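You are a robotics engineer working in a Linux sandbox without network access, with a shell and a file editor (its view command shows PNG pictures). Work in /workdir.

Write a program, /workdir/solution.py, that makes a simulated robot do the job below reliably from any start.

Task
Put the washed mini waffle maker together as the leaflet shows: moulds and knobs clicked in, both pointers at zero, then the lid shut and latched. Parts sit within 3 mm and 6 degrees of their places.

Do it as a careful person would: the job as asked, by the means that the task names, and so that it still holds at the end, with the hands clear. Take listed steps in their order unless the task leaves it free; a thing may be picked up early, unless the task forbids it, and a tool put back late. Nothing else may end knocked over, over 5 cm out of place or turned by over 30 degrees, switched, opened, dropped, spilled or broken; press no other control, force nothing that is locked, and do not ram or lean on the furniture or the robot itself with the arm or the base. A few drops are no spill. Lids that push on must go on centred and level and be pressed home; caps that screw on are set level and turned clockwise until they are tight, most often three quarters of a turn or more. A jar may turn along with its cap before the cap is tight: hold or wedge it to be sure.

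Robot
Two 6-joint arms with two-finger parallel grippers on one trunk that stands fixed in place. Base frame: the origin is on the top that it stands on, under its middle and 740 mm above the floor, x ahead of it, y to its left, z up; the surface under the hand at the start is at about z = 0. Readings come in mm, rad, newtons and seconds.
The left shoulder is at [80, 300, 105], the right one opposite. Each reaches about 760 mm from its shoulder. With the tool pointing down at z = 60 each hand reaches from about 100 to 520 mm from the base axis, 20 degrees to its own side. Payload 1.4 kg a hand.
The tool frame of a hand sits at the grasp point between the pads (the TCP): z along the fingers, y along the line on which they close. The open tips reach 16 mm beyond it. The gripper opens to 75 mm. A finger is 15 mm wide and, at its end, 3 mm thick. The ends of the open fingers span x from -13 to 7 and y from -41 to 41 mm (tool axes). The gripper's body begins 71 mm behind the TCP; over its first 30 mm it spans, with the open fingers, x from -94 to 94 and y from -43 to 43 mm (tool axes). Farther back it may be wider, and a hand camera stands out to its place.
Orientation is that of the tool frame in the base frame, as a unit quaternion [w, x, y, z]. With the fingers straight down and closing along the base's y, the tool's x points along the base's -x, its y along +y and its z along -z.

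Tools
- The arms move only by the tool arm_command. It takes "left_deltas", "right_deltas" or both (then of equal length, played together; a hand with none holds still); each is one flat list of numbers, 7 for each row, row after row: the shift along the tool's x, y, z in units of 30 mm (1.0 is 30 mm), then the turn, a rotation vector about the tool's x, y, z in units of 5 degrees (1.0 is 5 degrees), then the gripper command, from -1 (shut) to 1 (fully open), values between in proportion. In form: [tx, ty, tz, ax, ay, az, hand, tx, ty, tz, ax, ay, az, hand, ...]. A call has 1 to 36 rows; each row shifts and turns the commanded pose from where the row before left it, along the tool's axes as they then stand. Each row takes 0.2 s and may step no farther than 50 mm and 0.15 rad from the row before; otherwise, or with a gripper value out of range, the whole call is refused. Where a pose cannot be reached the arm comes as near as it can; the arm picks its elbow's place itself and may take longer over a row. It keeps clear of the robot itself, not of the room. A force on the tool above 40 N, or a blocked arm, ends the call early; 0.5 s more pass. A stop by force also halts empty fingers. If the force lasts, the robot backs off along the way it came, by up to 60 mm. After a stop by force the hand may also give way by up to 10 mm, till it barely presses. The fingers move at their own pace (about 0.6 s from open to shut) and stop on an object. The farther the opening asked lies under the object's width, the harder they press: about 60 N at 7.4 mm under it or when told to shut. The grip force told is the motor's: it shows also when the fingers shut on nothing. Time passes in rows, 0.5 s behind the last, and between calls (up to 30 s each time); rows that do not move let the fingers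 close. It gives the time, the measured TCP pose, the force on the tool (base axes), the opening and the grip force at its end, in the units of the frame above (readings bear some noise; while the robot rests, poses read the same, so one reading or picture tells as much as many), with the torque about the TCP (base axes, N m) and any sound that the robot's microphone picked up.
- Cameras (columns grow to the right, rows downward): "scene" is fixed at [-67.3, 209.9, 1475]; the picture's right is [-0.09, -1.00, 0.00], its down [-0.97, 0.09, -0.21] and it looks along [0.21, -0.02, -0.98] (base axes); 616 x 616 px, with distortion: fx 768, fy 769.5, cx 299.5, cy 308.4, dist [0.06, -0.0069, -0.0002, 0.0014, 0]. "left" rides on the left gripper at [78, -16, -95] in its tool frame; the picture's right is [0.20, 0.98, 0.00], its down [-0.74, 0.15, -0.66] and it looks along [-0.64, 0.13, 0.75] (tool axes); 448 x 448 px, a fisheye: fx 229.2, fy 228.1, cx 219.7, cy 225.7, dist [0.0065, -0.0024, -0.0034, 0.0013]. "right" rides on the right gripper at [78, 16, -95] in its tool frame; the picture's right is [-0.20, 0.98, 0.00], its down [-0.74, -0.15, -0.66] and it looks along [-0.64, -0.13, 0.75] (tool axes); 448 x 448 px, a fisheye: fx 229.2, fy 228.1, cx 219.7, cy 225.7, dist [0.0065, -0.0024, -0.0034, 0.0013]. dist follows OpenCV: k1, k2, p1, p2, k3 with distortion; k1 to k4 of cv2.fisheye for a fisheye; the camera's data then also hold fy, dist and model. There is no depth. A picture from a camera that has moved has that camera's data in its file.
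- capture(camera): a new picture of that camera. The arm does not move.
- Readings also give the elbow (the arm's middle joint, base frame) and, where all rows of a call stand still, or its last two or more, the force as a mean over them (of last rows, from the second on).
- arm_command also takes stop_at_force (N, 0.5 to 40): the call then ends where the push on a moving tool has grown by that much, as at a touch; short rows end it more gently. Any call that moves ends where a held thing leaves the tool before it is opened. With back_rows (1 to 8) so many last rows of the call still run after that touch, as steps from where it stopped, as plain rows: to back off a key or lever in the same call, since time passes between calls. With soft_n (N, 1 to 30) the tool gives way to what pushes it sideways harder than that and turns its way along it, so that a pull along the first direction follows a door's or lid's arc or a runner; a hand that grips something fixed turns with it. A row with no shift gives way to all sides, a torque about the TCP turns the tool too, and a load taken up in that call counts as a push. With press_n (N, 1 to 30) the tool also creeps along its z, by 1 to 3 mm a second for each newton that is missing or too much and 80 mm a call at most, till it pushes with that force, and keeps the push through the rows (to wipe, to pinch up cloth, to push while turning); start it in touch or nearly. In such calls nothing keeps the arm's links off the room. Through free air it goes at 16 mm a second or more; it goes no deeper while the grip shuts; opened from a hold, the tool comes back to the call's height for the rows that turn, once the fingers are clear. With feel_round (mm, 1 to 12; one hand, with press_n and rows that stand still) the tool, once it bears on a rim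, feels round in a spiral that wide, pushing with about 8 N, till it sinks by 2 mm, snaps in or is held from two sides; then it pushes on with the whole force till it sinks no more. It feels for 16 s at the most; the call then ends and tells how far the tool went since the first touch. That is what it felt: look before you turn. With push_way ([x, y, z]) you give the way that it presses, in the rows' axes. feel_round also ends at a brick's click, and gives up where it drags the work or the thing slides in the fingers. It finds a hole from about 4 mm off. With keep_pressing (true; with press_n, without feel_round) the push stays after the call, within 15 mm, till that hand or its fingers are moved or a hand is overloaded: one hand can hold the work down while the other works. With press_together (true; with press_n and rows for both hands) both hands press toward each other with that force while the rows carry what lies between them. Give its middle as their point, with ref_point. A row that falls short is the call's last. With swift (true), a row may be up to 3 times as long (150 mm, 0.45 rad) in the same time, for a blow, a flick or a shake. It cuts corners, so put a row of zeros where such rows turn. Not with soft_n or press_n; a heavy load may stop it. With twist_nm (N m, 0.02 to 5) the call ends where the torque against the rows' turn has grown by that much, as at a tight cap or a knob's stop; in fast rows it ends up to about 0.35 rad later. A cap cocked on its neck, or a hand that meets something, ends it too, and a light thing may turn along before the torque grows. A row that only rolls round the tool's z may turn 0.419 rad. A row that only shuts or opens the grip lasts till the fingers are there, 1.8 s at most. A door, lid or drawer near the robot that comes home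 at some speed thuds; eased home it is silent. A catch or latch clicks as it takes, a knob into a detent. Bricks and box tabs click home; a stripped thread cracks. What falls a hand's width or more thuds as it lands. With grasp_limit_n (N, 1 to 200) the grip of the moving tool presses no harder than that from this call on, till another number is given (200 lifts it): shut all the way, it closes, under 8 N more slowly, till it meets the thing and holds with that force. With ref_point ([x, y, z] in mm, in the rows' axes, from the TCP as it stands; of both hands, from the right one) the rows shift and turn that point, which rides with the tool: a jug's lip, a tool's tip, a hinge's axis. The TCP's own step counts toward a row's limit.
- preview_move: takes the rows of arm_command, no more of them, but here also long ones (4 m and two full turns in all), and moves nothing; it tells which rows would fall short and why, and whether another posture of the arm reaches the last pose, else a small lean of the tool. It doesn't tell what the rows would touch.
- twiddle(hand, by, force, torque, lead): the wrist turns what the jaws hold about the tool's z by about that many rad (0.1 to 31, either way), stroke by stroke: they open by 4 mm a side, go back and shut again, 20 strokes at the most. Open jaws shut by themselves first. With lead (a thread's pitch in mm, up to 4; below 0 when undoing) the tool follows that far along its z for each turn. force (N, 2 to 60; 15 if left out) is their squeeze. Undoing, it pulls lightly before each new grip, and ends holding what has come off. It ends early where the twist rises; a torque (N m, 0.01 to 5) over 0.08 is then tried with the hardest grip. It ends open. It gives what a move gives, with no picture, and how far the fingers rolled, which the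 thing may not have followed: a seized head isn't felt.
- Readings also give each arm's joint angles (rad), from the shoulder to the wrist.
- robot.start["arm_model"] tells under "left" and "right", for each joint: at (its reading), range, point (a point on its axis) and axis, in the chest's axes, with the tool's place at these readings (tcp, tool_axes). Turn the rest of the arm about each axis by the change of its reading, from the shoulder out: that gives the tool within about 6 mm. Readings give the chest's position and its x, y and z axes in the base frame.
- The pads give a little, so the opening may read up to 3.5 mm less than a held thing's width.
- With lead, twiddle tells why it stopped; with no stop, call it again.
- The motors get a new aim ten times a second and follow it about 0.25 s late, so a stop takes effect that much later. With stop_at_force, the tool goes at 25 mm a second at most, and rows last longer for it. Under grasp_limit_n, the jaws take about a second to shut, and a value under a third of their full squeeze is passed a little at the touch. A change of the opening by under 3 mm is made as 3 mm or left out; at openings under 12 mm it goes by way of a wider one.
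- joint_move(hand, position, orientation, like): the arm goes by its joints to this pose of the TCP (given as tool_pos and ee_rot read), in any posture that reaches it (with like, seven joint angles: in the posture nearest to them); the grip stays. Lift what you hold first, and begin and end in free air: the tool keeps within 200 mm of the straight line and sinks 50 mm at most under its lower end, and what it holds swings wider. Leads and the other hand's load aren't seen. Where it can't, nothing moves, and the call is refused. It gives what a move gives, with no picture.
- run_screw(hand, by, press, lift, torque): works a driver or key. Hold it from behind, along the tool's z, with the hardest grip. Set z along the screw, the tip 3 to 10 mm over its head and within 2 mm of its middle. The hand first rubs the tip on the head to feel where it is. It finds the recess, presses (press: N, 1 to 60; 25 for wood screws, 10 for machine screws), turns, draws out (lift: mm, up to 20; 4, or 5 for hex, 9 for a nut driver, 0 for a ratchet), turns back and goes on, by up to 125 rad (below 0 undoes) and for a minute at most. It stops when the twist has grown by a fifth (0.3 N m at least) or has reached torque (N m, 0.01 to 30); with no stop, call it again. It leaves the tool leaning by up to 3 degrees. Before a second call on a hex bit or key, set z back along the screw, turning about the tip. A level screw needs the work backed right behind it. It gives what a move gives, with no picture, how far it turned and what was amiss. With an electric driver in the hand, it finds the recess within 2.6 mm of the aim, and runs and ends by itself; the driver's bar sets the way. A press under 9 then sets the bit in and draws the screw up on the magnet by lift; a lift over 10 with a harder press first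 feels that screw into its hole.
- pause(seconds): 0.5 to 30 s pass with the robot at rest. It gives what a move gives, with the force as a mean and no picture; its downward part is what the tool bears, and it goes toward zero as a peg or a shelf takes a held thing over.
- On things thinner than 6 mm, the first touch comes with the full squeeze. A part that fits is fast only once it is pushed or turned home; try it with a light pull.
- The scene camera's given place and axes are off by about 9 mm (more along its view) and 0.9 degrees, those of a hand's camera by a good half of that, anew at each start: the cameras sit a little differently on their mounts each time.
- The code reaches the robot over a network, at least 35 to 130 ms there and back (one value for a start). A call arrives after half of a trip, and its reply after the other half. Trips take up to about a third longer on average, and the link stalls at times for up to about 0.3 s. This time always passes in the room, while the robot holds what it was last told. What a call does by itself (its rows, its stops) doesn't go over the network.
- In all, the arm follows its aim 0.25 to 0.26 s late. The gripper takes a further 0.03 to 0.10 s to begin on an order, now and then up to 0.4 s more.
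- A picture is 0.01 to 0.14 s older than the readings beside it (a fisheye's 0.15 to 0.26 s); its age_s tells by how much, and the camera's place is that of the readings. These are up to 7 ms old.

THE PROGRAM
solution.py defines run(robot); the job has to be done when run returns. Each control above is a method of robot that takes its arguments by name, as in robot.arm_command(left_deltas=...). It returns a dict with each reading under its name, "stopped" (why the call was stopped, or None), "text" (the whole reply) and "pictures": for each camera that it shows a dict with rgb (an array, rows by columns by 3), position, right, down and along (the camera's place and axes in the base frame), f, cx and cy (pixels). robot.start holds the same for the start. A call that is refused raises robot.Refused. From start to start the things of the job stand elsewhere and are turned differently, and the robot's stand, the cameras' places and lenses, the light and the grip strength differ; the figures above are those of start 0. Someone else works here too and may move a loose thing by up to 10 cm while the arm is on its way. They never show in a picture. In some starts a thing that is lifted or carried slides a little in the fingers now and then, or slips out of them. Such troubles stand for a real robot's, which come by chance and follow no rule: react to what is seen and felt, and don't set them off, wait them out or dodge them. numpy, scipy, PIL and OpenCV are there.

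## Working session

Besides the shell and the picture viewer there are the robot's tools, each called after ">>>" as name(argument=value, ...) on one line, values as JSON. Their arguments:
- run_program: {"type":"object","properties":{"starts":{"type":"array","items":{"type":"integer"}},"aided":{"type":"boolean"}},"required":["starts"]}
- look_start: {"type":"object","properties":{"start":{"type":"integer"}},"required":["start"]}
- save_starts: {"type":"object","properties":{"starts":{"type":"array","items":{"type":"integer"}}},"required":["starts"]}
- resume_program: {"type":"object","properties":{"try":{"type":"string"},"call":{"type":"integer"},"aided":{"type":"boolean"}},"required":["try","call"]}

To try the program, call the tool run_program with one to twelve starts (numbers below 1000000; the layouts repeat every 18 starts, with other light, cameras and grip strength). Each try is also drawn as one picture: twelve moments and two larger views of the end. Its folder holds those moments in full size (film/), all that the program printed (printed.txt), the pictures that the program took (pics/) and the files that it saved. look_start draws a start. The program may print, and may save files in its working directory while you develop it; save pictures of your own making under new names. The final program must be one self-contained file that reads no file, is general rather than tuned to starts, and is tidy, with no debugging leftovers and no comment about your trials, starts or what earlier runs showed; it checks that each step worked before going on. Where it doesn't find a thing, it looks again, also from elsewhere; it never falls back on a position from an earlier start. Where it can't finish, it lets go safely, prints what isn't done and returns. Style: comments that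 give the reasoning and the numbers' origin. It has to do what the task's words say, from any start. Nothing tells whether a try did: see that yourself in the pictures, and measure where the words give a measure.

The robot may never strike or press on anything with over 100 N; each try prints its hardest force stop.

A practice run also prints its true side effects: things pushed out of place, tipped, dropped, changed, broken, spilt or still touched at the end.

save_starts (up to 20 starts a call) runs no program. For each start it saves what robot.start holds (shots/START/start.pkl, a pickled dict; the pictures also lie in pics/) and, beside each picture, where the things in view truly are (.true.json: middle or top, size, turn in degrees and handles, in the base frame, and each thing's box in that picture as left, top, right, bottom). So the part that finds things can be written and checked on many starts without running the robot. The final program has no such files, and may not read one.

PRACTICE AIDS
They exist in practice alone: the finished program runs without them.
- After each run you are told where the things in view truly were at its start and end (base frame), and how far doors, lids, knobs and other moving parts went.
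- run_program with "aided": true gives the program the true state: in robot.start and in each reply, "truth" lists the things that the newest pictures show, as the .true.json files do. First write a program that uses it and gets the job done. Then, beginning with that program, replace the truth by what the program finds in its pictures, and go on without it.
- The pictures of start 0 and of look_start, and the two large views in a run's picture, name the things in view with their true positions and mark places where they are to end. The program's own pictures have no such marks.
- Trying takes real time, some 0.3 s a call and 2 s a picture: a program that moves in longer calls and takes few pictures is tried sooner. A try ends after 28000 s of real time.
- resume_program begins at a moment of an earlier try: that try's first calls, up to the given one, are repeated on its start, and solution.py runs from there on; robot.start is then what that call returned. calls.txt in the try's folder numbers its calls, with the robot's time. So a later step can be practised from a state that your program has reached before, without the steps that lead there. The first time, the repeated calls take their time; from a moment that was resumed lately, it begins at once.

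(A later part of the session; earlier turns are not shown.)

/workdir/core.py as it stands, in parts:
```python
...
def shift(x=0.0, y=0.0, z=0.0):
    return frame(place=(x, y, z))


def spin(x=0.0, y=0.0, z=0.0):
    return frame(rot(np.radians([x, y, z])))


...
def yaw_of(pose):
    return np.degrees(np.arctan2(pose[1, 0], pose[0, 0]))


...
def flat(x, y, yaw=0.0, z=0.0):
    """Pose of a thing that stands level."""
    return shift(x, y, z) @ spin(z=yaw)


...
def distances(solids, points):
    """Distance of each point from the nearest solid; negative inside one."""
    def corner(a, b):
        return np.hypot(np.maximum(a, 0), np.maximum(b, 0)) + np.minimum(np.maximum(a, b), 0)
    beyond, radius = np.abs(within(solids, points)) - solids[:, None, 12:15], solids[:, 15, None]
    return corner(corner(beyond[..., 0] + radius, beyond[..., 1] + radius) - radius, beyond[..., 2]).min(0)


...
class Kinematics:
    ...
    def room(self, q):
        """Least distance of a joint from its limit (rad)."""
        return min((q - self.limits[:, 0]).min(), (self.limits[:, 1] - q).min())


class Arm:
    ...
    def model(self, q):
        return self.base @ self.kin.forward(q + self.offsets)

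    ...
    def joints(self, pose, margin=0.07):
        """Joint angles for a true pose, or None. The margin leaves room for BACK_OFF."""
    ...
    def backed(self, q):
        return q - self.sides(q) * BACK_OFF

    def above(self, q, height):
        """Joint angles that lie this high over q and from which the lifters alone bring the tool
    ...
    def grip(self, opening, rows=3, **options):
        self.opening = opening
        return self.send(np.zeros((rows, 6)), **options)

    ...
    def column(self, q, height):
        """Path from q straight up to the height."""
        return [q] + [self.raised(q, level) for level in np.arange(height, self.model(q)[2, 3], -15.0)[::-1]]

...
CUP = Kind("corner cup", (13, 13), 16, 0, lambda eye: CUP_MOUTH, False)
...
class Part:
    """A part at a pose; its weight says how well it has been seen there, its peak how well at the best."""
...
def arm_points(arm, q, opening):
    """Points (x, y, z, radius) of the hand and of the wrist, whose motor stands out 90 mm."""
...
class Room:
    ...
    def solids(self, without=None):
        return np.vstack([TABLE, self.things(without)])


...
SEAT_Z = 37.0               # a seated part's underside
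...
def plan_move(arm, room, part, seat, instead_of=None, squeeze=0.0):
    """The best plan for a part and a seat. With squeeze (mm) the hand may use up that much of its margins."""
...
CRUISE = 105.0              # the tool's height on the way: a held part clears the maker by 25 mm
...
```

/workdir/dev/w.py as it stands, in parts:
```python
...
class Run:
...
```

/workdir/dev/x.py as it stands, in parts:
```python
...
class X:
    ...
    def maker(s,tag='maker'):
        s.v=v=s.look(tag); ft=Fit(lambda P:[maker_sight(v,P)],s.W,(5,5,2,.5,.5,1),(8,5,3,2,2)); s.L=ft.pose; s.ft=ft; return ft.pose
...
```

```bash
cd /workdir; grep -n -E "TROUBLE|tight|corner cup|pull|drag|down|lie " runs/057_start164/notes.txt | tail -70 | cut -c1-220
```

```text
348:620 p110   pull 10.58 [-39.6 -33.4  -1.8] [-5.9 15.4  0.6]
349:621 p110   pull 10.59 [-39.6 -33.4  -1.7] [-5.  15.2 -0.3]
350:622 p110   pull 10.48 [-39.7 -33.5  -1.7] [-2.3 14.  -0.4]
351:623 p110   pull 12.38 [-43.2 -36.1  -1.5] [-1.  12.9 -0.6]
352:624 p110   pull 12.36 [-43.3 -36.1  -1.5] [-0.5 14.   0. ]
353:625 p110   pull 12.26 [-43.3 -36.2  -1.6] [-0.2 12.1 -0.4]
358:641 p112   pull 4.71 [-0.1 -0.5 -0.1] [-7.1  5.4 -0.5]
359:642 p112   pull 8.68 [-0.3 -1.8 -0.8] [-8.5  8.3 -1.1]
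360:643 p112   pull 7.90 [-0.1 -2.5 -0.9] [-7.3  9.5 -0.5]
361:644 p112   pull 7.45 [-0.3 -3.  -1.1] [-8.3 10.2  0.1]
362:645 p112   pull 11.87 [-0.7 -3.8 -1.3] [-8.8 11.5 -0.4]
363:646 p112   pull 10.97 [ 0.6 -4.7 -1.2] [-8.7 13.5 -0.3]
364:647 p112   pull 10.49 [ 0.4 -5.2 -1.3] [-6.6 13.8  0. ]
365:648 p112   pull 14.81 [ 0.2 -6.1 -1.7] [-7.3 16.7  0. ]
366:649 p112   pull 14.33 [ 0.1 -6.6 -1.7] [-6.7 17.1 -0.8]
367:650 p112   pull 14.33 [ 0.1 -6.6 -1.7] [-7.  17.2 -0.5]
369:661 p114 corner cup [84.  57.8] from [120.6 169. ] cost 12.51 pitch 5.00
371:667 p115   came down [-0.  -0.5  0.8] [2, 3]
377:678 p117   down [-0.   0.3  8.9  0.1 -0.6  0.2]
378:678 p117 TROUBLE the corner cup stays 9 mm over its seat
379:684 p117 set down at [182.5  25.3]
381:697 p118   hint corner cup 0.42 10 0.81
382:699 p119 corner cup [84.  57.8] from [184.4  15.6] cost 23.46 pitch 5.00
384:705 p120   came down [-0.9  0.9  0.5] [1, 2]
390:715 p122   down [-1.1 -0.7  1.9  0.   0.1  0.2]
392:724 p123   lie 1.00 0.35 0.53 [-3.2  0.   2. ]
394:726 p124   lie 1.00 0.41 0.59 [-3.2  0.   2. ]
395:726 p124   TRUE lie [-3.2  0.   2. ] [480.0, 439.0, 46.0] tilt 11 yaw -63.00 [-92.0]
396:726 p124   tight way -15.85 13.44 -15.85
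397:726 p124 TROUBLE the hand has no free way to (476, 440, 94)
399:730 p125   lie 1.00 0.39 0.57 [-3.2  0.   2. ]
401:732 p126   lie 1.00 0.40 0.72 [-2.2  0.   2. ]
402:732 p126   TRUE lie [-3.2  0.   2. ] [480.0, 439.0, 46.0] tilt 11 yaw -63.00 [-92.0]
403:732 p126   tight way -15.90 13.08 -15.90
404:732 p126 TROUBLE the hand has no free way to (477, 440, 95)
406:736 p127   lie 1.00 0.34 0.58 [-3.2  0.   2. ]
408:738 p128   lie 1.00 0.44 0.74 [-3.2  0.   2. ]
409:738 p128   TRUE lie [-3.2  0.   2. ] [480.0, 439.0, 46.0] tilt 11 yaw -63.00 [-92.0]
410:738 p128   tight way -16.05 12.09 -16.05
411:738 p128 TROUBLE the hand has no free way to (477, 440, 95)
413:742 p129   lie 1.00 0.36 0.58 [-3.2  0.   2. ]
415:744 p130   lie 1.00 0.38 0.64 [-3.2  0.   2. ]
416:744 p130   TRUE lie [-3.2  0.   2. ] [480.0, 439.0, 46.0] tilt 11 yaw -63.00 [-92.0]
417:744 p130   tight way -15.98 13.57 -15.98
418:744 p130 TROUBLE the hand has no free way to (477, 440, 94)
420:748 p131   lie 1.00 0.37 0.58 [-3.2  0.   2. ]
422:750 p132   lie 1.00 0.39 0.70 [-1.2  0.   2. ]
423:750 p132   TRUE lie [-2.2  0.   2. ] [480.0, 439.0, 46.0] tilt 11 yaw -63.00 [-92.0]
424:750 p132   tight way -16.27 12.49 -16.27
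425:750 p132 TROUBLE the hand has no free way to (478, 440, 95)
427:754 p133   lie 1.00 0.33 0.59 [-3.2  0.   2. ]
429:756 p134   lie 1.00 0.40 0.72 [-3.2  0.   2. ]
430:756 p134   TRUE lie [-3.2  0.   2. ] [480.0, 439.0, 46.0] tilt 11 yaw -63.00 [-92.0]
431:756 p134   tight way -15.58 12.25 -15.58
432:756 p134 TROUBLE the hand has no free way to (477, 440, 94)
434:760 p135   lie 1.00 0.39 0.58 [-3.2  0.   2. ]
436:762 p136   lie 1.00 0.43 0.69 [-3.2  0.   2. ]
437:762 p136   TRUE lie [-3.2  0.   2. ] [480.0, 439.0, 46.0] tilt 11 yaw -63.00 [-92.0]
438:762 p136   tight way -15.46 14.57 -15.46
439:762 p136 TROUBLE the hand has no free way to (476, 440, 94)
441:766 p137   lie 1.00 0.38 0.62 [-3.2  0.   2. ]
443:768 p138   lie 1.00 0.40 0.59 [-1.2  0.   2. ]
444:768 p138   TRUE lie [-3.2  0.   2. ] [480.0, 439.0, 46.0] tilt 11 yaw -63.00 [-92.0]
445:768 p138   tight way -15.95 14.11 -15.95
446:768 p138 TROUBLE the hand has no free way to (477, 440, 95)
448:772 p139   lie 1.00 0.38 0.58 [-3.2  0.   2. ]
450:774 p140   lie 1.00 0.46 0.71 [-2.2  0.   2. ]
451:774 p140   TRUE lie [-3.2  0.   2. ] [480.0, 439.0, 46.0] tilt 11 yaw -63.00 [-92.0]
452:774 p140   tight way -16.23 12.76 -16.23
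453:774 p140 TROUBLE the hand has no free way to (477, 440, 94)
```

```bash
cd /workdir; cat src/20_arm.py
```

```text
# --------------------------------------------------------------------------- the arm

JOINTS = [0, 1, 3, 4, 5, 6]     # the readings list seven angles; the third is not a joint
# Friction lets each joint rest up to this far behind its command (rad). A joint that is always
# eased in from the same side lags by the same amount, so the tool repeats to about 0.5 mm.
DEAD_BAND = np.array([0.006, 0.024, 0.013, 0.019, 0.016, 0.016])
BACK_OFF = np.array([0.020, 0.060, 0.045, 0.050, 0.045, 0.045])     # where the easing begins
EASE = (0.6, 0.3, 0.13, 0.05, 0.015, 0.0)
NEAR = 165.0                # this close to the foot, the shoulder hardly lifts the tool any more
STRAIGHT_ELBOW = 0.42       # rad; the arm is stretched out at 0.24
BENT_ELBOW = 0.85           # with less, the force readings grow so unsteady that they stop the arm in free air
# The robot keeps these points of the hand (x, y, z) so far from the axis of the shoulder's housing,
# which stands 34 mm ahead of the foot's axis between z = 52 and 122 (measured with preview_move).
GUARDED = np.array([(74, -16, -92, 55), (-77, 29, -79, 73), (-65, -24, -77, 72), (-13, 40, -63, 58),
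                    (-10, -43, -72, 54), (-3, -21, -16, 60), (-3, 21, -16, 60)], float)
MOUNT = frame(rot(np.radians([-34.4, -28.0, 74.8])), (78, -16, -95.5))     # the camera on the tool, as specified


class Kinematics:
    """The arm as its motors see it, from robot.start["arm_model"]."""

    def __init__(self, model, chest):
        self.rest = np.array(model["at"])[JOINTS]
        self.limits = np.array(model["range"])[JOINTS]
        self.limits[2, 0] = STRAIGHT_ELBOW
        self.points = np.array(model["point"])[JOINTS] + chest
        axes = np.array(model["axis"])[JOINTS]
        self.axes = axes / np.linalg.norm(axes, axis=1, keepdims=True)
        u, _, vt = np.linalg.svd(np.array(model["tool_axes"]).T)
        self.tool = frame(u @ vt, np.array(model["tcp"]) + chest)

    def chain(self, q):
        """The tool's pose, and each joint's axis with a point on it."""
        turn, place = np.eye(3), np.zeros(3)
        axes, points = np.zeros((6, 3)), np.zeros((6, 3))
        for i in range(6):
            axes[i], points[i] = turn @ self.axes[i], turn @ self.points[i] + place
            turn = turn @ rot(self.axes[i] * (q[i] - self.rest[i]))
            place = points[i] - turn @ self.points[i]
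        return frame(turn, place) @ self.tool, axes, points

    def forward(self, q, jacobian=False):
        pose, axes, points = self.chain(q)
        if jacobian:
            return pose, np.vstack([np.cross(axes, pose[:3, 3] - points).T, axes.T])
        return pose

    def inverse(self, pose, q):
        """Joint angles near q that give the pose, or None."""
        weight = np.array([1, 1, 1, 200, 200, 200.0])       # 200 mm: the wrist's length
        for _ in range(25):
            now, jacobian = self.forward(q, True)
            turn = Rotation.from_matrix(pose[:3, :3] @ now[:3, :3].T).as_rotvec()
            error = np.r_[pose[:3, 3] - now[:3, 3], turn] * weight
            if np.abs(error).max() < 0.01:
                return q
            jacobian *= weight[:, None]
            step = np.linalg.solve(jacobian.T @ jacobian + 4 * np.eye(6), jacobian.T @ error)
            q = q + step * min(1.0, 0.4 / np.abs(step).max())
            q[2] = max(q[2], 0.27)                          # keep the elbow up
        return None

    def room(self, q):
        """Least distance of a joint from its limit (rad)."""
        return min((q - self.limits[:, 0]).min(), (self.limits[:, 1] - q).min())


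class Arm:
    """An arm with its gripper and camera. Sizes are given for the left one; the right is its mirror image.

    The motors' readings are off by a constant for each joint and a small lean of the base, and
    the camera is off on its mount. These are measured from pictures; every pose that goes in or
    out of this class is a true one.
    """

    def __init__(self, robot, side):
        self.robot, self.side, self.sign = robot, side, 1 if side == "left" else -1
        self.kin = Kinematics(robot.start["arm_model"][side], np.array(robot.start["chest position"]))
        self.foot = self.kin.points[0, :2]
        self.mirror = np.diag([1, self.sign, 1, 1])
        self.offsets, self.base, self.mount = np.zeros(6), np.eye(4), self.mirror @ MOUNT @ np.diag([self.sign, 1, 1, 1])
        self.neighbour = solid(shift(y=-self.foot[1]), (0, 500), (-60, 60), (90, 450))      # the other arm, parked
        self.sag = np.zeros(6)              # what the joints lag by beyond DEAD_BAND
        self.opening, self.snaps, self.clicks = 75.0, 0, 0
        self.q = self.kin.rest
        self.aim = self.q_aim = None        # the command, which rows are relative to
        self.cut_short = False              # whether the robot has altered the command
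        self.snags = []                     # poses that have been tried in vain
        self.read(robot.start)

    # ---- model

    def model(self, q):
        return self.base @ self.kin.forward(q + self.offsets)

    @property
    def pose(self):
        return self.model(self.q)

    def joints(self, pose, margin=0.07):
        """Joint angles for a true pose, or None. The margin leaves room for BACK_OFF."""
        guess = self.kin.rest.copy()
        way = pose[:2, 3] - self.foot
        guess[0] = -self.sign * np.arctan2(way[1], way[0])
        guess[5] = np.radians(wrap(np.degrees(guess[0] + self.sign * np.arctan2(-pose[0, 1], pose[1, 1]))))
        q = self.kin.inverse(inv(self.base) @ pose, guess)
        if q is None or self.kin.room(q - self.offsets) < margin:
            return None
        return q - self.offsets

    def leeway(self, q):
        """How far the hand is from the zone round the shoulder that the robot bars it from."""
        hand = spin(z=self.sign * np.degrees(q[0])) @ shift(*-self.foot) @ self.kin.forward(q) @ self.mirror
        x, y, z = carry(hand, GUARDED[:, :3]).T
        return (np.linalg.norm([x - 34, y, z - np.clip(z, 52, 122)], axis=0) - GUARDED[:, 3]).min()

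    def outward(self, pose):
        """The level direction from the foot to a pose, and how far the pose lies inside 170 mm from the foot."""
        way = np.r_[pose[:2, 3] - self.foot, 0]
        return way / np.linalg.norm(way), max(170 - np.linalg.norm(way), 0)

    def lifters(self, q):
        """The two joints that lower the tool onto q: shoulder and elbow, or elbow and wrist near the foot."""
        return [2, 3] if np.linalg.norm(self.kin.forward(q)[:2, 3] - self.foot) < NEAR else [1, 2]

    def sides(self, q):
        """The way that each joint turns as it is eased in to q. The lifters turn against each other."""
        sides = np.ones(6)
        sides[self.lifters(q)[1]] = -1
        return sides

    def backed(self, q):
        return q - self.sides(q) * BACK_OFF

    def above(self, q, height):
        """Joint angles that lie this high over q and from which the lifters alone bring the tool
        straight down to q."""
        joints = self.lifters(q)
        for _ in range(4):
            pose, jacobian = self.kin.forward(q + self.offsets, True)
            first, second = (pose[:2, 3] - self.foot) @ jacobian[:2, joints]
            step = np.zeros(6)
            step[joints] = -1, np.clip(first / second, 0, 0.6 if joints[0] == 1 else 2)
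            q = q + step * height / 4 / (jacobian[2] @ step)
        return q

    # ---- calls to the robot

    def call(self, control, **arguments):
        try:
            return self.read(getattr(self.robot, control)(**arguments))
        except self.robot.Refused as refusal:
            raise Trouble("the robot refused a move: %s" % refusal)

    def read(self, reply):
        w, x, y, z = reply[self.side + "_ee_rot"]
        self.reading = frame(Rotation.from_quat([x, y, z, w]).as_matrix(), reply[self.side + "_tool_pos"])
        angles = np.array(reply[self.side + "_joint angles"])[JOINTS]
        q = self.kin.inverse(self.reading, angles)      # the tool's place is the steadier reading
        self.q = angles if q is None else q
        self.width = reply[self.side + "_gripper_width"]
        self.force = np.array(reply[self.side + "_wrist_force"])
        heard = reply.get("text", "").partition("heard:")[2].partition("\n")[0]
        self.snaps += "snap" in heard
        self.clicks += "click" in heard
        return reply

    def sync(self):
        """Make the command known again: stops and presses move it. Needs free air.
        Close to its shoulder the robot refuses this, so the hand then draws outward first."""
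        for _ in range(5):
            q = np.clip(self.q, self.kin.limits[:, 0] + 0.01, self.kin.limits[:, 1] - 0.01)
            self.aim, self.q_aim, self.cut_short = self.kin.forward(q), q, False
            x, y, z, w = Rotation.from_matrix(self.aim[:3, :3]).as_quat()
            try:
                return self.call("joint_move", hand=self.side, position=self.aim[:3, 3].tolist(),
                                 orientation=[float(w), float(x), float(y), float(z)])
            except Trouble:
                self.slide(self.outward(self.pose)[0] * 15 + [0, 0, 8], 2)
        raise Trouble("the robot finds no way for the arm")

    def send(self, steps, **options):
        """Play steps, each a shift and a rotation vector in the tool's axes, with the present opening."""
        grip = np.clip(self.opening / 37.5 - 1, -1, 1)
        rows = [[*step[:3] / 30, *np.degrees(step[3:]) / 5, grip] for step in steps]
        for i in range(0, len(rows), 36):
            reply = self.call("arm_command", **{self.side + "_deltas": np.ravel(rows[i:i + 36]).tolist()}, **options)
            self.cut_short |= "out of reach" in reply["text"]
            if reply["stopped"]:
                self.aim, self.q_aim = self.reading, self.q
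                break
        return reply

    def play(self, path, **options):
        """Command a list of joint angles, a row for each, or more where the step is long."""
        steps = []
        for q in path:
            q = np.clip(q, self.kin.limits[:, 0] + 0.005, self.kin.limits[:, 1] - 0.005)
            six = to_six(inv(self.aim) @ self.kin.forward(q))
            count = int(max(np.linalg.norm(six[:3]) / 42, np.linalg.norm(six[3:]) / 0.13)) + 1
            for between in np.linspace(self.q_aim, q, count + 1)[1:]:
                pose = self.kin.forward(between)
                steps.append(to_six(inv(self.aim) @ pose))
                self.aim = pose
            self.q_aim = q
        return self.send(steps, **options)

    def move(self, path, **options):
        """Play a path through free air."""
        reply = self.play(path, **options)
        if reply["stopped"]:
            raise Trouble("the arm was stopped: %s" % reply["stopped"])
        if self.cut_short:
            self.sync()
        return reply

    def grip(self, opening, rows=3, **options):
        self.opening = opening
        return self.send(np.zeros((rows, 6)), **options)

    # ---- moves

    def line(self, start, goal, step=12.0):
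        """Joint path along a straight line between two true poses."""
        six = to_six(inv(start) @ goal)
        count = int(max(np.linalg.norm(six[:3]) / step, np.linalg.norm(six[3:]) / 0.1)) + 1
        path = [self.joints(start @ from_six(six * (i + 1) / count), 0.0) for i in range(count)]
        return [q for q in path if q is not None]

    def raised(self, q, height):
        """q lifted to at least this height; where the wrist is at its limit the tool tips up.
        Near the foot the way slants outward, away from the shoulder, once it is over the parts."""
        pose = self.model(q)
        if pose[2, 3] >= height:
            return q
        way, inside = self.outward(pose)
        lifted = shift(*way[:2] * np.clip(2 * (height - max(pose[2, 3], 44)), 0, inside), height - pose[2, 3]) @ pose
        high = self.kin.inverse(inv(self.base) @ lifted, q + self.offsets)
        if high is not None and self.kin.room(high - self.offsets) > 0.01:
            return high - self.offsets
        if not inside:
            return self.above(q, height - pose[2, 3])
        for share in np.r_[np.linspace(0.2, 1, 5), 1]:      # by the three big joints alone
            miss = (pose + share * (lifted - pose) - self.model(q))[:3, 3]
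            q = q + np.r_[np.linalg.solve(self.kin.forward(q + self.offsets, True)[1][:3, :3], miss), 0, 0, 0]
        return q

    def column(self, q, height):
        """Path from q straight up to the height."""
        return [q] + [self.raised(q, level) for level in np.arange(height, self.model(q)[2, 3], -15.0)[::-1]]

    def across(self, stations, height):
        """Path through these joint angles that nowhere sinks under the height."""
        return [self.raised(q, height) for a, b in zip(stations, stations[1:])
                for q in np.linspace(a, b, int(np.abs(b - a).max() / 0.09) + 2)[1:]]

    def settle(self, q, tolerance=np.inf, path=None):
        """Come to rest at q from its sides, learning the sag until the tool is within tolerance.
        The path, if any, leads to where the easing begins."""
        back = self.backed(q)
        for attempt in range(5):
            if attempt or path is None:
                path = [(self.q_aim + back) / 2]
            goal = q + self.sag + self.sides(q) * DEAD_BAND
            self.move(path + [back, back] + [goal + (back - goal) * e for e in EASE])
            miss = np.linalg.norm(self.pose[:3, 3] - self.model(q)[:3, 3])
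            if miss > 25:
                raise Trouble("the hand stays %.0f mm from its aim" % miss)
            self.sag = np.clip(self.sag + 0.7 * (q - self.q), -0.02, 0.02)
            if miss < tolerance * (1 + attempt / 4):
                return
            if miss > 8:        # more than friction accounts for
                self.sync()

    def descend(self, q):
        """From a settled pose given by above(), go down to q: the other joints stay stuck."""
        start, goal, joints = self.q_aim.copy(), self.q_aim.copy(), self.lifters(q)
        goal[joints] = (q + self.sag + self.sides(q) * DEAD_BAND)[joints]
        return self.play([goal + (start - goal) * e for e in (0.85, 0.65, 0.45) + EASE[1:]])

    def follow(self, path, slack, most=30.0, force=None):
        """Go along a joint path under a load; yields after each call how far the tool trails (mm).
        The soft wrist gives way to the load, so the three big joints put the command ahead by what
        the tool trailed, up to most. While it trails by more than slack, a point is tried again."""
        lead, last = np.zeros(3), self.q
        for i, q in enumerate(path):
            friction, last = DEAD_BAND * np.tanh((q - last) / 0.004), q
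            jacobian = self.kin.forward(q + self.offsets, True)[1]
            options = {} if force is None else {"grasp_limit_n": float(force[i])}
            for _ in range(3):
                goal = q + self.sag + friction + np.r_[np.linalg.solve(jacobian[:3, :3], lead), 0, 0, 0]
                self.move(list(np.linspace(self.q_aim, goal, 4)[1:]), **options)
                trail = self.model(q)[:3, 3] - self.pose[:3, 3]
                lead = 0.95 * lead + 0.7 * trail
                lead *= min(1, most / np.linalg.norm(lead))
                yield np.linalg.norm(trail)
                if np.linalg.norm(trail) < slack:
                    break

    def creep(self, way, turn):
        """Shift the tool by a few millimetres in the level, or turn it by a few degrees about the vertical.
        Only the foot's joint and the wrist's pitch and roll move, which leaves the height alone.
        Their command runs ahead, step by step, till friction gives and the readings follow."""
        start, joints = self.pose, [0, 3, 5]
        weight = np.array([1, 1, 40.0])         # 40 mm: a part's corner
        jacobian = self.kin.forward(self.q + self.offsets, True)[1][np.ix_([0, 1, 5], joints)] * weight[:, None]
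        wanted = np.r_[way, np.radians(turn)] * weight
        for _ in range(10):
            left = wanted - np.r_[(self.pose - start)[:2, 3], np.radians(yaw_of(self.pose @ inv(start)))] * weight
            note("    creep", left, self.pose[2, 3] - start[2, 3])
            if left @ wanted < 0.15 * wanted @ wanted:
                return
            step = np.zeros(6)
            step[joints] = np.linalg.solve(jacobian, left * min(1, 2.5 / np.linalg.norm(left)))
            self.move([self.q_aim + step] * 2)

    def slide(self, way, rows=1, **options):
        """Shift the command by way (base axes), in so many rows."""
        return self.send([np.r_[self.pose[:3, :3].T @ way / rows, 0, 0, 0]] * rows, **options)

    def press(self, force, way=(0, 0, 0), rows=5):
        """Bear straight down with the force, while the command shifts by way."""
        down = self.pose[:3, :3].T @ [0, 0, -1]
        return self.slide(np.array(way, float), rows, press_n=force, push_way=down.tolist())

    def press_home(self):
        """Press ever harder till something snaps, which takes up to 25 N; returns whether it did."""
        snaps = self.snaps
        for force in (12, 20, 25, 30):
            if self.snaps == snaps:
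                self.press(force)
                note("  press", force, self.pose[:3, 3], np.degrees(self.pose[:2, 2]), self.snaps - snaps)
        for _ in range(3):      # under the push, the fingers would shoot down as they open
            self.press(3)
            note("    eased", self.force)
            if self.force[2] < 14:      # the joints' friction alone reads up to that
                break
        return self.snaps > snaps

    def rise(self, height):
        """Lift by this much. After a press the command lies deep below the tool, so it is raised
        in steps until the readings follow. The way slants outward near the foot and inward far from it."""
        goal = self.pose[2, 3] + height
        for _ in range(14):
            if self.pose[2, 3] > goal:
                break
            way, inside = self.outward(self.pose)
            slant = min(inside, 20) - 20 * (self.q[2] < BENT_ELBOW)
            self.slide(way * slant * (self.pose[2, 3] > 40) + [0, 0, 16], 2)
        self.sync()

    def look(self):
        return View(self, self.robot.capture(camera=self.side)["pictures"][self.side])
```

```bash
cd /workdir; sed -n 1,135p src/70_plan.py; cat dev/x3.py; cat dev/mk.py; ls runs/057_start164 | head -30
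```

```text
# --------------------------------------------------------------------------- planning

SEAT_Z = 37.0               # a seated part's underside
TIP = shift(2, 0, 16)       # the middle of the fingertips' ends, in the tool's axes
FINGERTIP = np.array([(x, y, z) for z in range(16, -12, -1) for x in (z - 19, 7) for y in (0, 5.4 - 0.15 * z)])
# The leaflet's steps 2 to 6. Far seats come first, so that parts don't hide them from the camera.
SEATS = ([(MOULD, shift(35 * x, 35 * y, SEAT_Z)) for x, y in CORNERS] +
         [(MOULD, LID_SEATS @ shift(35 * x, 35 * y, SEAT_Z)) for x, y in CORNERS] +
         [(TROUGH, shift(84 * x, 0, SEAT_Z)) for x in (1, -1)] +
         [(CUP, shift(84 * x, 57.8 * y, SEAT_Z)) for y in (-1, 1) for x in (-y, y)] +
         [(HEAT, shift(-130, 46.6, SEAT_Z + 1)), (TIMER, shift(-130, -46.6, SEAT_Z + 1))])
PITCHES = (5, 10, 0, 15, -5, 20, -10, 24, -15, 28, -20)
HOVER = 15.0                # height of the last look before a descent
ROOMY = 5.0                 # more clearance than this is worth nothing


def grasp(heading, pitch):
    """The tool's pose in a part's frame. The fingertips stay 6 mm over the underside, since
    the seats' rims come up to 4."""
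    tips = 6 + 5 * abs(np.sin(np.radians(pitch)))
    return tool_down((0, 0, tips), heading, pitch) @ inv(TIP)


def posture_cost(arm, pose, opening, solids, leeway=0.0):
    """How cramped it is to settle over a pose and go down to it; inf if that can't be done, or only
    with less than this leeway at the shoulder."""
    if any(gap(pose, snag) < 12 and np.linalg.norm(to_six(inv(snag) @ pose)[3:]) < 0.35 for snag in arm.snags):
        return np.inf
    q = arm.joints(pose, 0.1)
    least = -1 if q is None else clearance(arm, q, opening, solids)
    if least <= 0:
        return np.inf
    back = arm.above(q, HOVER) - arm.sides(q) * (BACK_OFF - DEAD_BAND)
    least, near = min(least, clearance(arm, back, opening, solids) + 3), min(arm.leeway(q), arm.leeway(back))
    if least <= 0 or near < leeway or arm.kin.room(back) < 0.05:
        return np.inf
    return (4 * max(ROOMY - least, 0) + 4 * max(25 - near, 0) + 3 * abs(q[5]) +
            40 * max(0.2 - arm.kin.room(q), 0) + 100 * max(BENT_ELBOW - q[2], 0))


class Plan:
    """A way to take a part to its seat: the grasp, and the part's poses at both ends. A part that
    looks the same after a turn may be turned so at either end."""

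    def __init__(self, cost=np.inf, grip=None, width=0.0, turn=0.0, goal=None):
        self.cost, self.grip, self.width, self.turn, self.goal = cost, grip, width, turn, goal


def grasps(kind):
    """The ways to hold a part: cost, grasp, and the part's width between the pads."""
    # A mould takes a hard push, under which a slanting hand would slide off forward.
    for pitch in (pitch for pitch in PITCHES if kind is not MOULD or pitch <= 20):
        for heading in {180: (0, 90), 360: range(0, 360, 10)}.get(kind.period, (0,)):
            # The camera looks down by 49 degrees less the pitch; a flat view measures badly.
            yield abs(pitch - 5) * 0.4 + max(pitch - 20, 0), grasp(heading, pitch), 2 * kind.half[int(heading != 90)]


def best_turn(arm, kind, pose, grip, opening, solids, pressed=False):
    """The least posture cost among the turns that leave a part looking the same, and that turn.
    A part that is to be pressed home tends to jam if the fingers lean across the plane of the arm."""
    def cost(tool):
        across = np.degrees(np.arcsin(abs(np.cross(arm.outward(tool)[0], tool[:3, 2])[2])))
        return posture_cost(arm, tool, opening, solids, 12) + pressed * 2 * max(across - 6, 0)

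    return min((cost(pose @ spin(z=turn) @ grip), turn) for turn in range(0, 360, kind.period or 15))


def plan_move(arm, room, part, seat, instead_of=None, squeeze=0.0):
    """The best plan for a part and a seat. With squeeze (mm) the hand may use up that much of its margins."""
    kind, solids, best = part.kind, room.solids(without=instead_of), Plan()
    solids[:, 12:15] -= squeeze
    for cost, grip, width in () if room.overhangs(part) else grasps(kind):
        if cost < best.cost:
            take, turn = best_turn(arm, kind, part.pose, grip, min(width + 12, 75), solids)
            if cost + take < best.cost:
                put, goal = best_turn(arm, kind, room.maker @ seat, grip, width + 8, solids, kind.clicks)
                if cost + take + put < best.cost:
                    best = Plan(cost + take + put, grip, width, turn, seat @ spin(z=goal))
    return best


def cramped(arm, room, kind, seat):
    """Whether the wall leaves no grasp that sets a part into this seat with a good view of it.
    A steel part may have to be taken again, off its seat and with the fingers wider, which takes 8 mm more."""
    solids = np.vstack([room.standing(), TABLE])
    solids[:len(room.fixed), 12:15] += 8 * (not kind.clicks)
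    return not any(best_turn(arm, kind, room.maker @ seat, grip, width + 8, solids)[0] < np.inf
                   for cost, grip, width in grasps(kind) if cost < 7)


def polar(arm, place):
    """Distance and direction of a place from the arm's foot."""
    x, y = place[:2] - arm.foot
    return np.hypot(x, y), np.degrees(np.arctan2(y, x))


def viewpoints(arm, room, place, count):
    """Up to so many joint angles from which the camera sees a place well, past the open fingers,
    each from another side; best first."""
    solids, (radius, azimuth) = room.solids(), polar(arm, place)
    aim = carry(flat(*arm.foot, azimuth), (np.clip(radius, 165, 640), 0, 0))    # the hand's range
    blockers, rolls = room.standing(), []
    for short, swing, pitch in itertools.product((0, 50, 100, 160), (0, -35, 35, -70, 70, -100, 100), (5, 20, -15, 30)):
        pose = flat(*aim[:2], azimuth + swing, place[2]) @ tool_down((-short - 10, 0, 70 + short / 3), 0, pitch)
        q = arm.joints(pose)
        if (q is not None and all(abs(q[5] - roll) > 0.8 for roll in rolls) and
                min(clearance(arm, at, 75, solids) for at in (q, arm.backed(q))) > 8 and arm.leeway(q) > 25 and
                not hidden(blockers, carry(pose, arm.mount[:3, 3]), place[None] + [0, 0, 20])[0]):
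            yield q
            rolls.append(q[5])
            if len(rolls) == count:
                return


class Hold:
    """A way to get hold of a part on the table: the tool's pose, the opening that it comes with, and
    the width that the fingers then shut on (None if they don't). The pads may square the part to a new pose."""

    def __init__(self, cost, pose, opening, width, squared):
        self.cost, self.pose, self.opening, self.width, self.squared = cost, pose, opening, width, squared


def pokes(mould, azimuth):
    """Ways to put the shut fingertips into a mould's hollow. From a lean of about 36 degrees on, they slide off it."""
    spots = [mould.pose[:3, :3] @ (10 * x, 10 * y, 0) for x, y in [(0, 0)] + CORNERS]
    spots.append(carry(spin(z=azimuth), (-14, 0, 0)))
    for spot, lean, swing, roll in itertools.product(spots, range(-36, 37, 6), (0, 20, -20), (0, 45, -45, 90, -90)):
        tip = tool_down(mould.pose[:3, 3] + spot + [0, 0, 10], azimuth + swing, lean)
        yield Hold(abs(lean) + np.linalg.norm(spot) + abs(swing) / 4 + (1 + (abs(roll) == 45)) * max(lean - 24, 0),
                   tip @ spin(z=roll) @ inv(TIP), 0, None, mould.pose)


def dips(part, azimuth):
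    """Ways to dip one finger 7 mm into a trough or a cup. Opened by 20, the fingers then pinch its wall.
    Opened wider, the one finger only hooks it, but reaches up to 30 mm nearer to the foot."""
from h import *
def tr(j,part,tag):
    T=j.arm.robot.truth or []; T=T['things'] if isinstance(T,dict) else T
    c=(j.room.maker@part.pose)[:2,3]; P=[t for t in T if t['name']==part.kind.name and t['centre'][2]>30]
    m=[t['yaw'] for t in T if t['name']=='mini waffle maker']
    if not P: return note('  TRUE',tag,'none')
    t=min(P,key=lambda t:np.hypot(*(np.array(t['centre'][:2])-c))); note('  TRUE',tag,t['centre'],'tilt',t['tilt'],'yaw',t['yaw'],m)
_l,_r,_p=Job.lie_of,Job.reading_of,Job.put
def lie_of(j,p): o=_l(j,p); tr(j,p,'lie %s'%(None if o is None else o[:3,3])); return o
def reading_of(j,p): o=_r(j,p); tr(j,p,'reading %.1f'%o); return o
Job.lie_of,Job.reading_of=lie_of,reading_of
_a=Job.assemble
def assemble(j):
    _a(j); j.arm.robot.capture(camera='scene'); T=j.arm.robot.truth or []; T=T['things'] if isinstance(T,dict) else T
    for t in T:
        if t['centre'][2]>25: note('  FINAL',t['name'],t['centre'],'tilt',t['tilt'],'yaw',t['yaw'])
Job.assemble=assemble
import sys,pickle
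run,i=sys.argv[1],int(sys.argv[2]); L=pickle.load(open(f'/workdir/runs/{run}/log.pkl','rb'))
C=[l.split() for l in open(f'/workdir/runs/{run}/calls.txt') if 'capture' in l]
open(f'/workdir/runs/{run}/s{C[i][0]}.pkl','wb').write(L[i][2]); print(run,C[i],L[i][0],len(C),len(L))
calls.txt
film
film.png
log.pkl
notes.txt
pics
printed.txt
s154.pkl
s178.pkl
s200.pkl
s232.pkl
s261.pkl
s29.pkl
s303.pkl
s347.pkl
s376.pkl
s418.pkl
s480.pkl
s523.pkl
s56.pkl
s571.pkl
solution.py
```

```bash
cd /workdir; cat dev/w.py | head -40; sed -n 335,396p runs/057_start164/notes.txt | grep -v "  pull" | cut -c1-200; cat > dev/t164.py <<'E'
from w import *
R=Run('057_start164'); v=R[124]; j=v.job; arm,room=j.arm,j.room
print('maker',room.maker[:2,3],yaw_of(room.maker),'wall',room.wall,'pulled',room.pulled)
seat=shift(84,57.8,SEAT_Z); here=seat@flat(-3.2,0,0)
there=Part(CUP,room.maker@here)
for sq in (0,2,4):
    p=plan_move(arm,room,there,seat,squeeze=sq)
    print(sq,p.cost,p.turn,None if p.grip is None else np.degrees(np.arccos(-p.grip[2,2])))
    if p.grip is not None:
        pose=room.maker@here@spin(z=p.turn)@p.grip; q=arm.joints(pose,.03); print(q, yaw_of(pose))
        S=room.solids()
        for nm,qq in [('q',q),('a15',arm.above(q,15)),('a25',arm.above(q,25)),('a35',arm.above(q,35)),('b35',arm.backed(arm.above(q,35)))]+[('col',x) for x in arm.column(arm.backed(arm.above(q,35)),CRUISE)]:
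            for op in (p.width+10,75):
                P=arm_points(arm,qq,op); d=distances(S,P[:,:3])-P[:,3]; print(nm,op,arm.model(qq)[:3,3].round(),round(d.min(),1),P[d.argmin()].round(),d.argmin(),len(P))
E
cd dev; python t164.py
```

```text
"""offline access to harness logs"""
import sys,os; sys.path.insert(0,'/workdir/dev'); os.environ.setdefault('OMP_NUM_THREADS','1')
_d=os.getcwd(); os.chdir('/tmp'); import h; os.chdir(_d)
from u import *
import core
core.note=lambda *w: print(*map(h.fmt,w))
_Part=core.Part; core.Part.peak=1.0; core.Arm.snags=[]; core.Arm.sag=np.zeros(6); core.Room.pulled=0.0
class Run:
    def __init__(s,name): s.L=pickle.load(open(f'/workdir/runs/{name}/log.pkl','rb')); s.name=name
    def __len__(s): return len(s.L)
    def __getitem__(s,i):
        tag,pic,st,tr=s.L[i]; j=h.upgrade(pickle.loads(st)); v=View(j.arm,pic); v.tag=tag; v.truth=tr; v.job=j; return v
def sheet(run,ix,cols=4,size=340,half=None):
    R=Run(run) if isinstance(run,str) else run; ims=[]
    for i in ix:
        v=R[i]; im=cv2.resize(draw(v,k=1),(size,size)) if half is None else crop(v,v.arm.mount,np.array([0,0,25.]),half,size)
        cv2.putText(im,'%d %s'%(i,v.tag),(3,14),0,.45,(0,255,255)); ims.append(im)
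    save('/workdir/v/a.png',ims,cols)
if __name__=='__main__':
    sheet(sys.argv[1],[int(a) for a in sys.argv[5:]],int(sys.argv[2]),int(sys.argv[3]),int(sys.argv[4]) or None)
633 p111   maker 0.52 322 [ 8.6  4.6 -0.1 -0.   0.1 -1.7]
635 p112   maker 0.69 140 [ 0.7 -1.6  0.1  0.1 -0.2  0.2]
639 p112 straddle [-0.5  0.7 -0.1  0.1 -0.5 -0.1]
640 p112 pinch 41.60
658 p113   maker 0.53 325 [-0.4  7.   0.2 -0.   0.  -0.2]
661 p114 corner cup [84.  57.8] from [120.6 169. ] cost 12.51 pitch 5.00
664 p115   refit 0.62 15 [-1.7 -0.1 -0.2 -0.  -0.   0. ]
667 p115   came down [-0.  -0.5  0.8] [2, 3]
668 p115   gripped 25.20 [ 0.3  0.4  0.8  0.3 -0.2  0. ]
672 p116   held 0.36 5 28 [-0.1  0.2 -1.9  0.2 -0.2 -0. ]
672 p116   maker 0.86 283 [1.7 0.5 0.2 0.2 0.  0.6]
674 p117   held 0.54 7 28 [-0.4  0.1 -2.9  0.2  0.9 -0.1]
674 p117   maker 0.87 266 [-0.  -0.1  0.3  0.3  0.  -0. ]
678 p117   down [-0.   0.3  8.9  0.1 -0.6  0.2]
678 p117 TROUBLE the corner cup stays 9 mm over its seat
684 p117 set down at [182.5  25.3]
688 p117   set [ 0.4 -1.7  0.9]
697 p118   hint corner cup 0.42 10 0.81
699 p119 corner cup [84.  57.8] from [184.4  15.6] cost 23.46 pitch 5.00
702 p120   refit 0.79 19 [ 4.  -0.6 -0.3 -0.  -0.   0. ]
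705 p120   came down [-0.9  0.9  0.5] [1, 2]
706 p120   gripped 23.80 [-1.1  0.6  0.6  0.4 -0.2 -0.1]
709 p121   held 0.67 8 4 [-0.   0.7 -0.5  0.1  0.7  0. ]
709 p121   maker 0.83 265 [ 0.7 -0.7  0.   0.2 -0.  -0. ]
711 p122   held 0.83 10 4 [-0.   0.7 -0.5  0.1  0.7  0. ]
711 p122   maker 0.87 265 [-0.4  0.3  0.2  0.2  0.  -0.1]
715 p122   down [-1.1 -0.7  1.9  0.   0.1  0.2]
724 p123   maker 0.78 433 [-1.5  0.3 -0.1  0.2 -0.2  0.2]
724 p123   lie 1.00 0.35 0.53 [-3.2  0.   2. ]
726 p124   maker 0.81 493 [ 0.5 -0.3 -0.6 -0.1  0.1 -0.2]
726 p124   lie 1.00 0.41 0.59 [-3.2  0.   2. ]
726 p124   TRUE lie [-3.2  0.   2. ] [480.0, 439.0, 46.0] tilt 11 yaw -63.00 [-92.0]
726 p124   tight way -15.85 13.44 -15.85
maker [393.57 385.43] -1.830183563161123 wall 527.7203729836715 pulled 23.77758829092346
0 27.763352842261558 0 4.999999999999992
[-0.3   0.82  0.92  1.33  1.55 -0.3 ] 178.1698164368389
q 36 [477. 441.  60.] 1.7 [470. 418.  53.   0.] 155 311
q 75 [477. 441.  60.] -6.9 [480. 403.  44.   0.] 136 311
a15 36 [476. 441.  75.] 6.3 [471. 420.  58.   0.] 141 311
a15 75 [476. 441.  75.] 5.4 [470. 400.  57.   0.] 141 311
a25 36 [476. 440.  85.] 15.6 [471. 420.  67.   0.] 141 311
a25 75 [476. 440.  85.] 15.0 [470. 400.  67.   0.] 141 311
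a35 36 [476. 440.  95.] 25.2 [471. 420.  77.   0.] 141 311
a35 75 [476. 440.  95.] 16.4 [463. 505. 141.   5.] 121 311
b35 36 [478. 445. 108.] 21.5 [555. 500. 300.   6.] 301 311
b35 75 [478. 445. 108.] 11.1 [461. 510. 170.   5.] 135 311
col 36 [478. 445. 108.] 21.5 [555. 500. 300.   6.] 301 311
col 75 [478. 445. 108.] 11.1 [461. 510. 170.   5.] 135 311
2 9.735549415837465 0 4.999999999999992
[-0.3   0.82  0.92  1.33  1.55 -0.3 ] 178.1698164368389
q 36 [477. 441.  60.] 1.7 [470. 418.  53.   0.] 155 311
q 75 [477. 441.  60.] -6.9 [480. 403.  44.   0.] 136 311
a15 36 [476. 441.  75.] 6.3 [471. 420.  58.   0.] 141 311
a15 75 [476. 441.  75.] 5.4 [470. 400.  57.   0.] 141 311
a25 36 [476. 440.  85.] 15.6 [471. 420.  67.   0.] 141 311
a25 75 [476. 440.  85.] 15.0 [470. 400.  67.   0.] 141 311
a35 36 [476. 440.  95.] 25.2 [471. 420.  77.   0.] 141 311
a35 75 [476. 440.  95.] 16.4 [463. 505. 141.   5.] 121 311
b35 36 [478. 445. 108.] 21.5 [555. 500. 300.   6.] 301 311
b35 75 [478. 445. 108.] 11.1 [461. 510. 170.   5.] 135 311
col 36 [478. 445. 108.] 21.5 [555. 500. 300.   6.] 301 311
col 75 [478. 445. 108.] 11.1 [461. 510. 170.   5.] 135 311
4 1.2633416560240238 0 4.999999999999992
[-0.3   0.82  0.92  1.33  1.55 -0.3 ] 178.1698164368389
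q 36 [477. 441.  60.] 1.7 [470. 418.  53.   0.] 155 311
q 75 [477. 441.  60.] -6.9 [480. 403.  44.   0.] 136 311
a15 36 [476. 441.  75.] 6.3 [471. 420.  58.   0.] 141 311
a15 75 [476. 441.  75.] 5.4 [470. 400.  57.   0.] 141 311
a25 36 [476. 440.  85.] 15.6 [471. 420.  67.   0.] 141 311
a25 75 [476. 440.  85.] 15.0 [470. 400.  67.   0.] 141 311
a35 36 [476. 440.  95.] 25.2 [471. 420.  77.   0.] 141 311
a35 75 [476. 440.  95.] 16.4 [463. 505. 141.   5.] 121 311
b35 36 [478. 445. 108.] 21.5 [555. 500. 300.   6.] 301 311
b35 75 [478. 445. 108.] 11.1 [461. 510. 170.   5.] 135 311
col 36 [478. 445. 108.] 21.5 [555. 500. 300.   6.] 301 311
col 75 [478. 445. 108.] 11.1 [461. 510. 170.   5.] 135 311
```

```bash
cd /workdir/dev; cat > t164.py <<'E'
from w import *
R=Run('057_start164'); v=R[126]; j=v.job; arm,room=j.arm,j.room
print('maker',room.maker[:2,3],yaw_of(room.maker),'wall',room.wall,'pulled',room.pulled,'held',j.held,arm.opening,arm.width,len(arm.snags))
for t in range(0,360,30):
  seat=shift(84,57.8,SEAT_Z)@spin(z=t); here=seat@flat(-3.2,0,0)
  there=Part(CUP,room.maker@here)
  for sq in (0,2,4):
    p=plan_move(arm,room,there,seat,squeeze=sq)
    if p.grip is not None:
        pose=room.maker@here@spin(z=p.turn)@p.grip; q=arm.joints(pose,.03)
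        S=room.solids(); out=[]
        for nm,qq in [('q',q),('a15',arm.above(q,15)),('a35',arm.above(q,35)),('b35',arm.backed(arm.above(q,35)))]:
            P=arm_points(arm,qq,p.width+10); d=distances(S,P[:,:3])-P[:,3]; out+=[nm,round(d.min(),1),d.argmin()]
        print(t,sq,round(p.cost,1),p.turn,round(np.degrees(np.arccos(-p.grip[2,2]))),q.round(2),arm.model(arm.above(q,35))[:3,3].round(),*out); break
E
python t164.py
```

```text
maker [393.63 385.63] -1.8518264570767826 wall 527.7203729836715 pulled 23.77758829092346 held None 75 74.9 1
0 0 27.8 0 5 [-0.3   0.83  0.92  1.33  1.55 -0.3 ] [476. 441.  95.] q 1.7 155 a15 6.3 141 a35 25.2 141 b35 21.4 301
30 0 33.7 15 15 [-0.32  0.61  1.27  1.03  1.68  0.46] [474. 437.  95.] q 0.8 276 a15 1.7 276 a35 3.0 276 b35 -0.0 276
60 0 33.4 255 5 [-0.26  0.76  1.03  1.32  1.5  -1.04] [477. 437.  95.] q -0.1 143 a15 6.7 141 a35 10.4 299 b35 3.2 299
90 0 32.6 315 15 [-0.31  0.62  1.25  1.04  1.69  0.46] [477. 436.  95.] q 0.9 155 a15 3.4 276 a35 4.7 276 b35 1.5 276
120 0 28.2 285 15 [-0.31  0.63  1.24  1.04  1.69  0.46] [478. 436.  95.] q 2.1 276 a15 3.0 276 a35 4.3 276 b35 1.1 276
150 0 23.1 255 20 [-0.3   0.55  1.38  0.91  1.73  0.47] [479. 436.  95.] q 3.1 155 a15 8.0 276 a35 9.4 276 b35 6.4 276
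180 0 18.3 225 20 [-0.3   0.55  1.37  0.91  1.72  0.46] [479. 438.  95.] q 4.5 155 a15 6.5 276 a35 7.8 276 b35 4.8 276
210 0 20.9 195 20 [-0.3   0.55  1.37  0.91  1.72  0.46] [479. 440.  95.] q 3.9 276 a15 4.8 276 a35 6.2 276 b35 3.2 276
240 0 19.8 120 5 [-0.3   0.86  0.86  1.35  1.55 -0.3 ] [481. 443.  95.] q 4.2 155 a15 8.0 141 a35 25.7 141 b35 18.4 301
270 0 17.9 90 5 [-0.31  0.85  0.87  1.35  1.55 -0.3 ] [479. 444.  95.] q 4.6 155 a15 8.3 141 a35 25.4 301 b35 17.9 301
300 0 19.2 60 5 [-0.31  0.84  0.89  1.34  1.55 -0.3 ] [478. 443.  95.] q 4.2 155 a15 8.0 141 a35 25.7 141 b35 18.3 301
330 0 23.3 30 5 [-0.31  0.83  0.91  1.33  1.55 -0.3 ] [476. 442.  94.] q 3.1 155 a15 7.2 141 a35 25.5 141 b35 19.6 301
```

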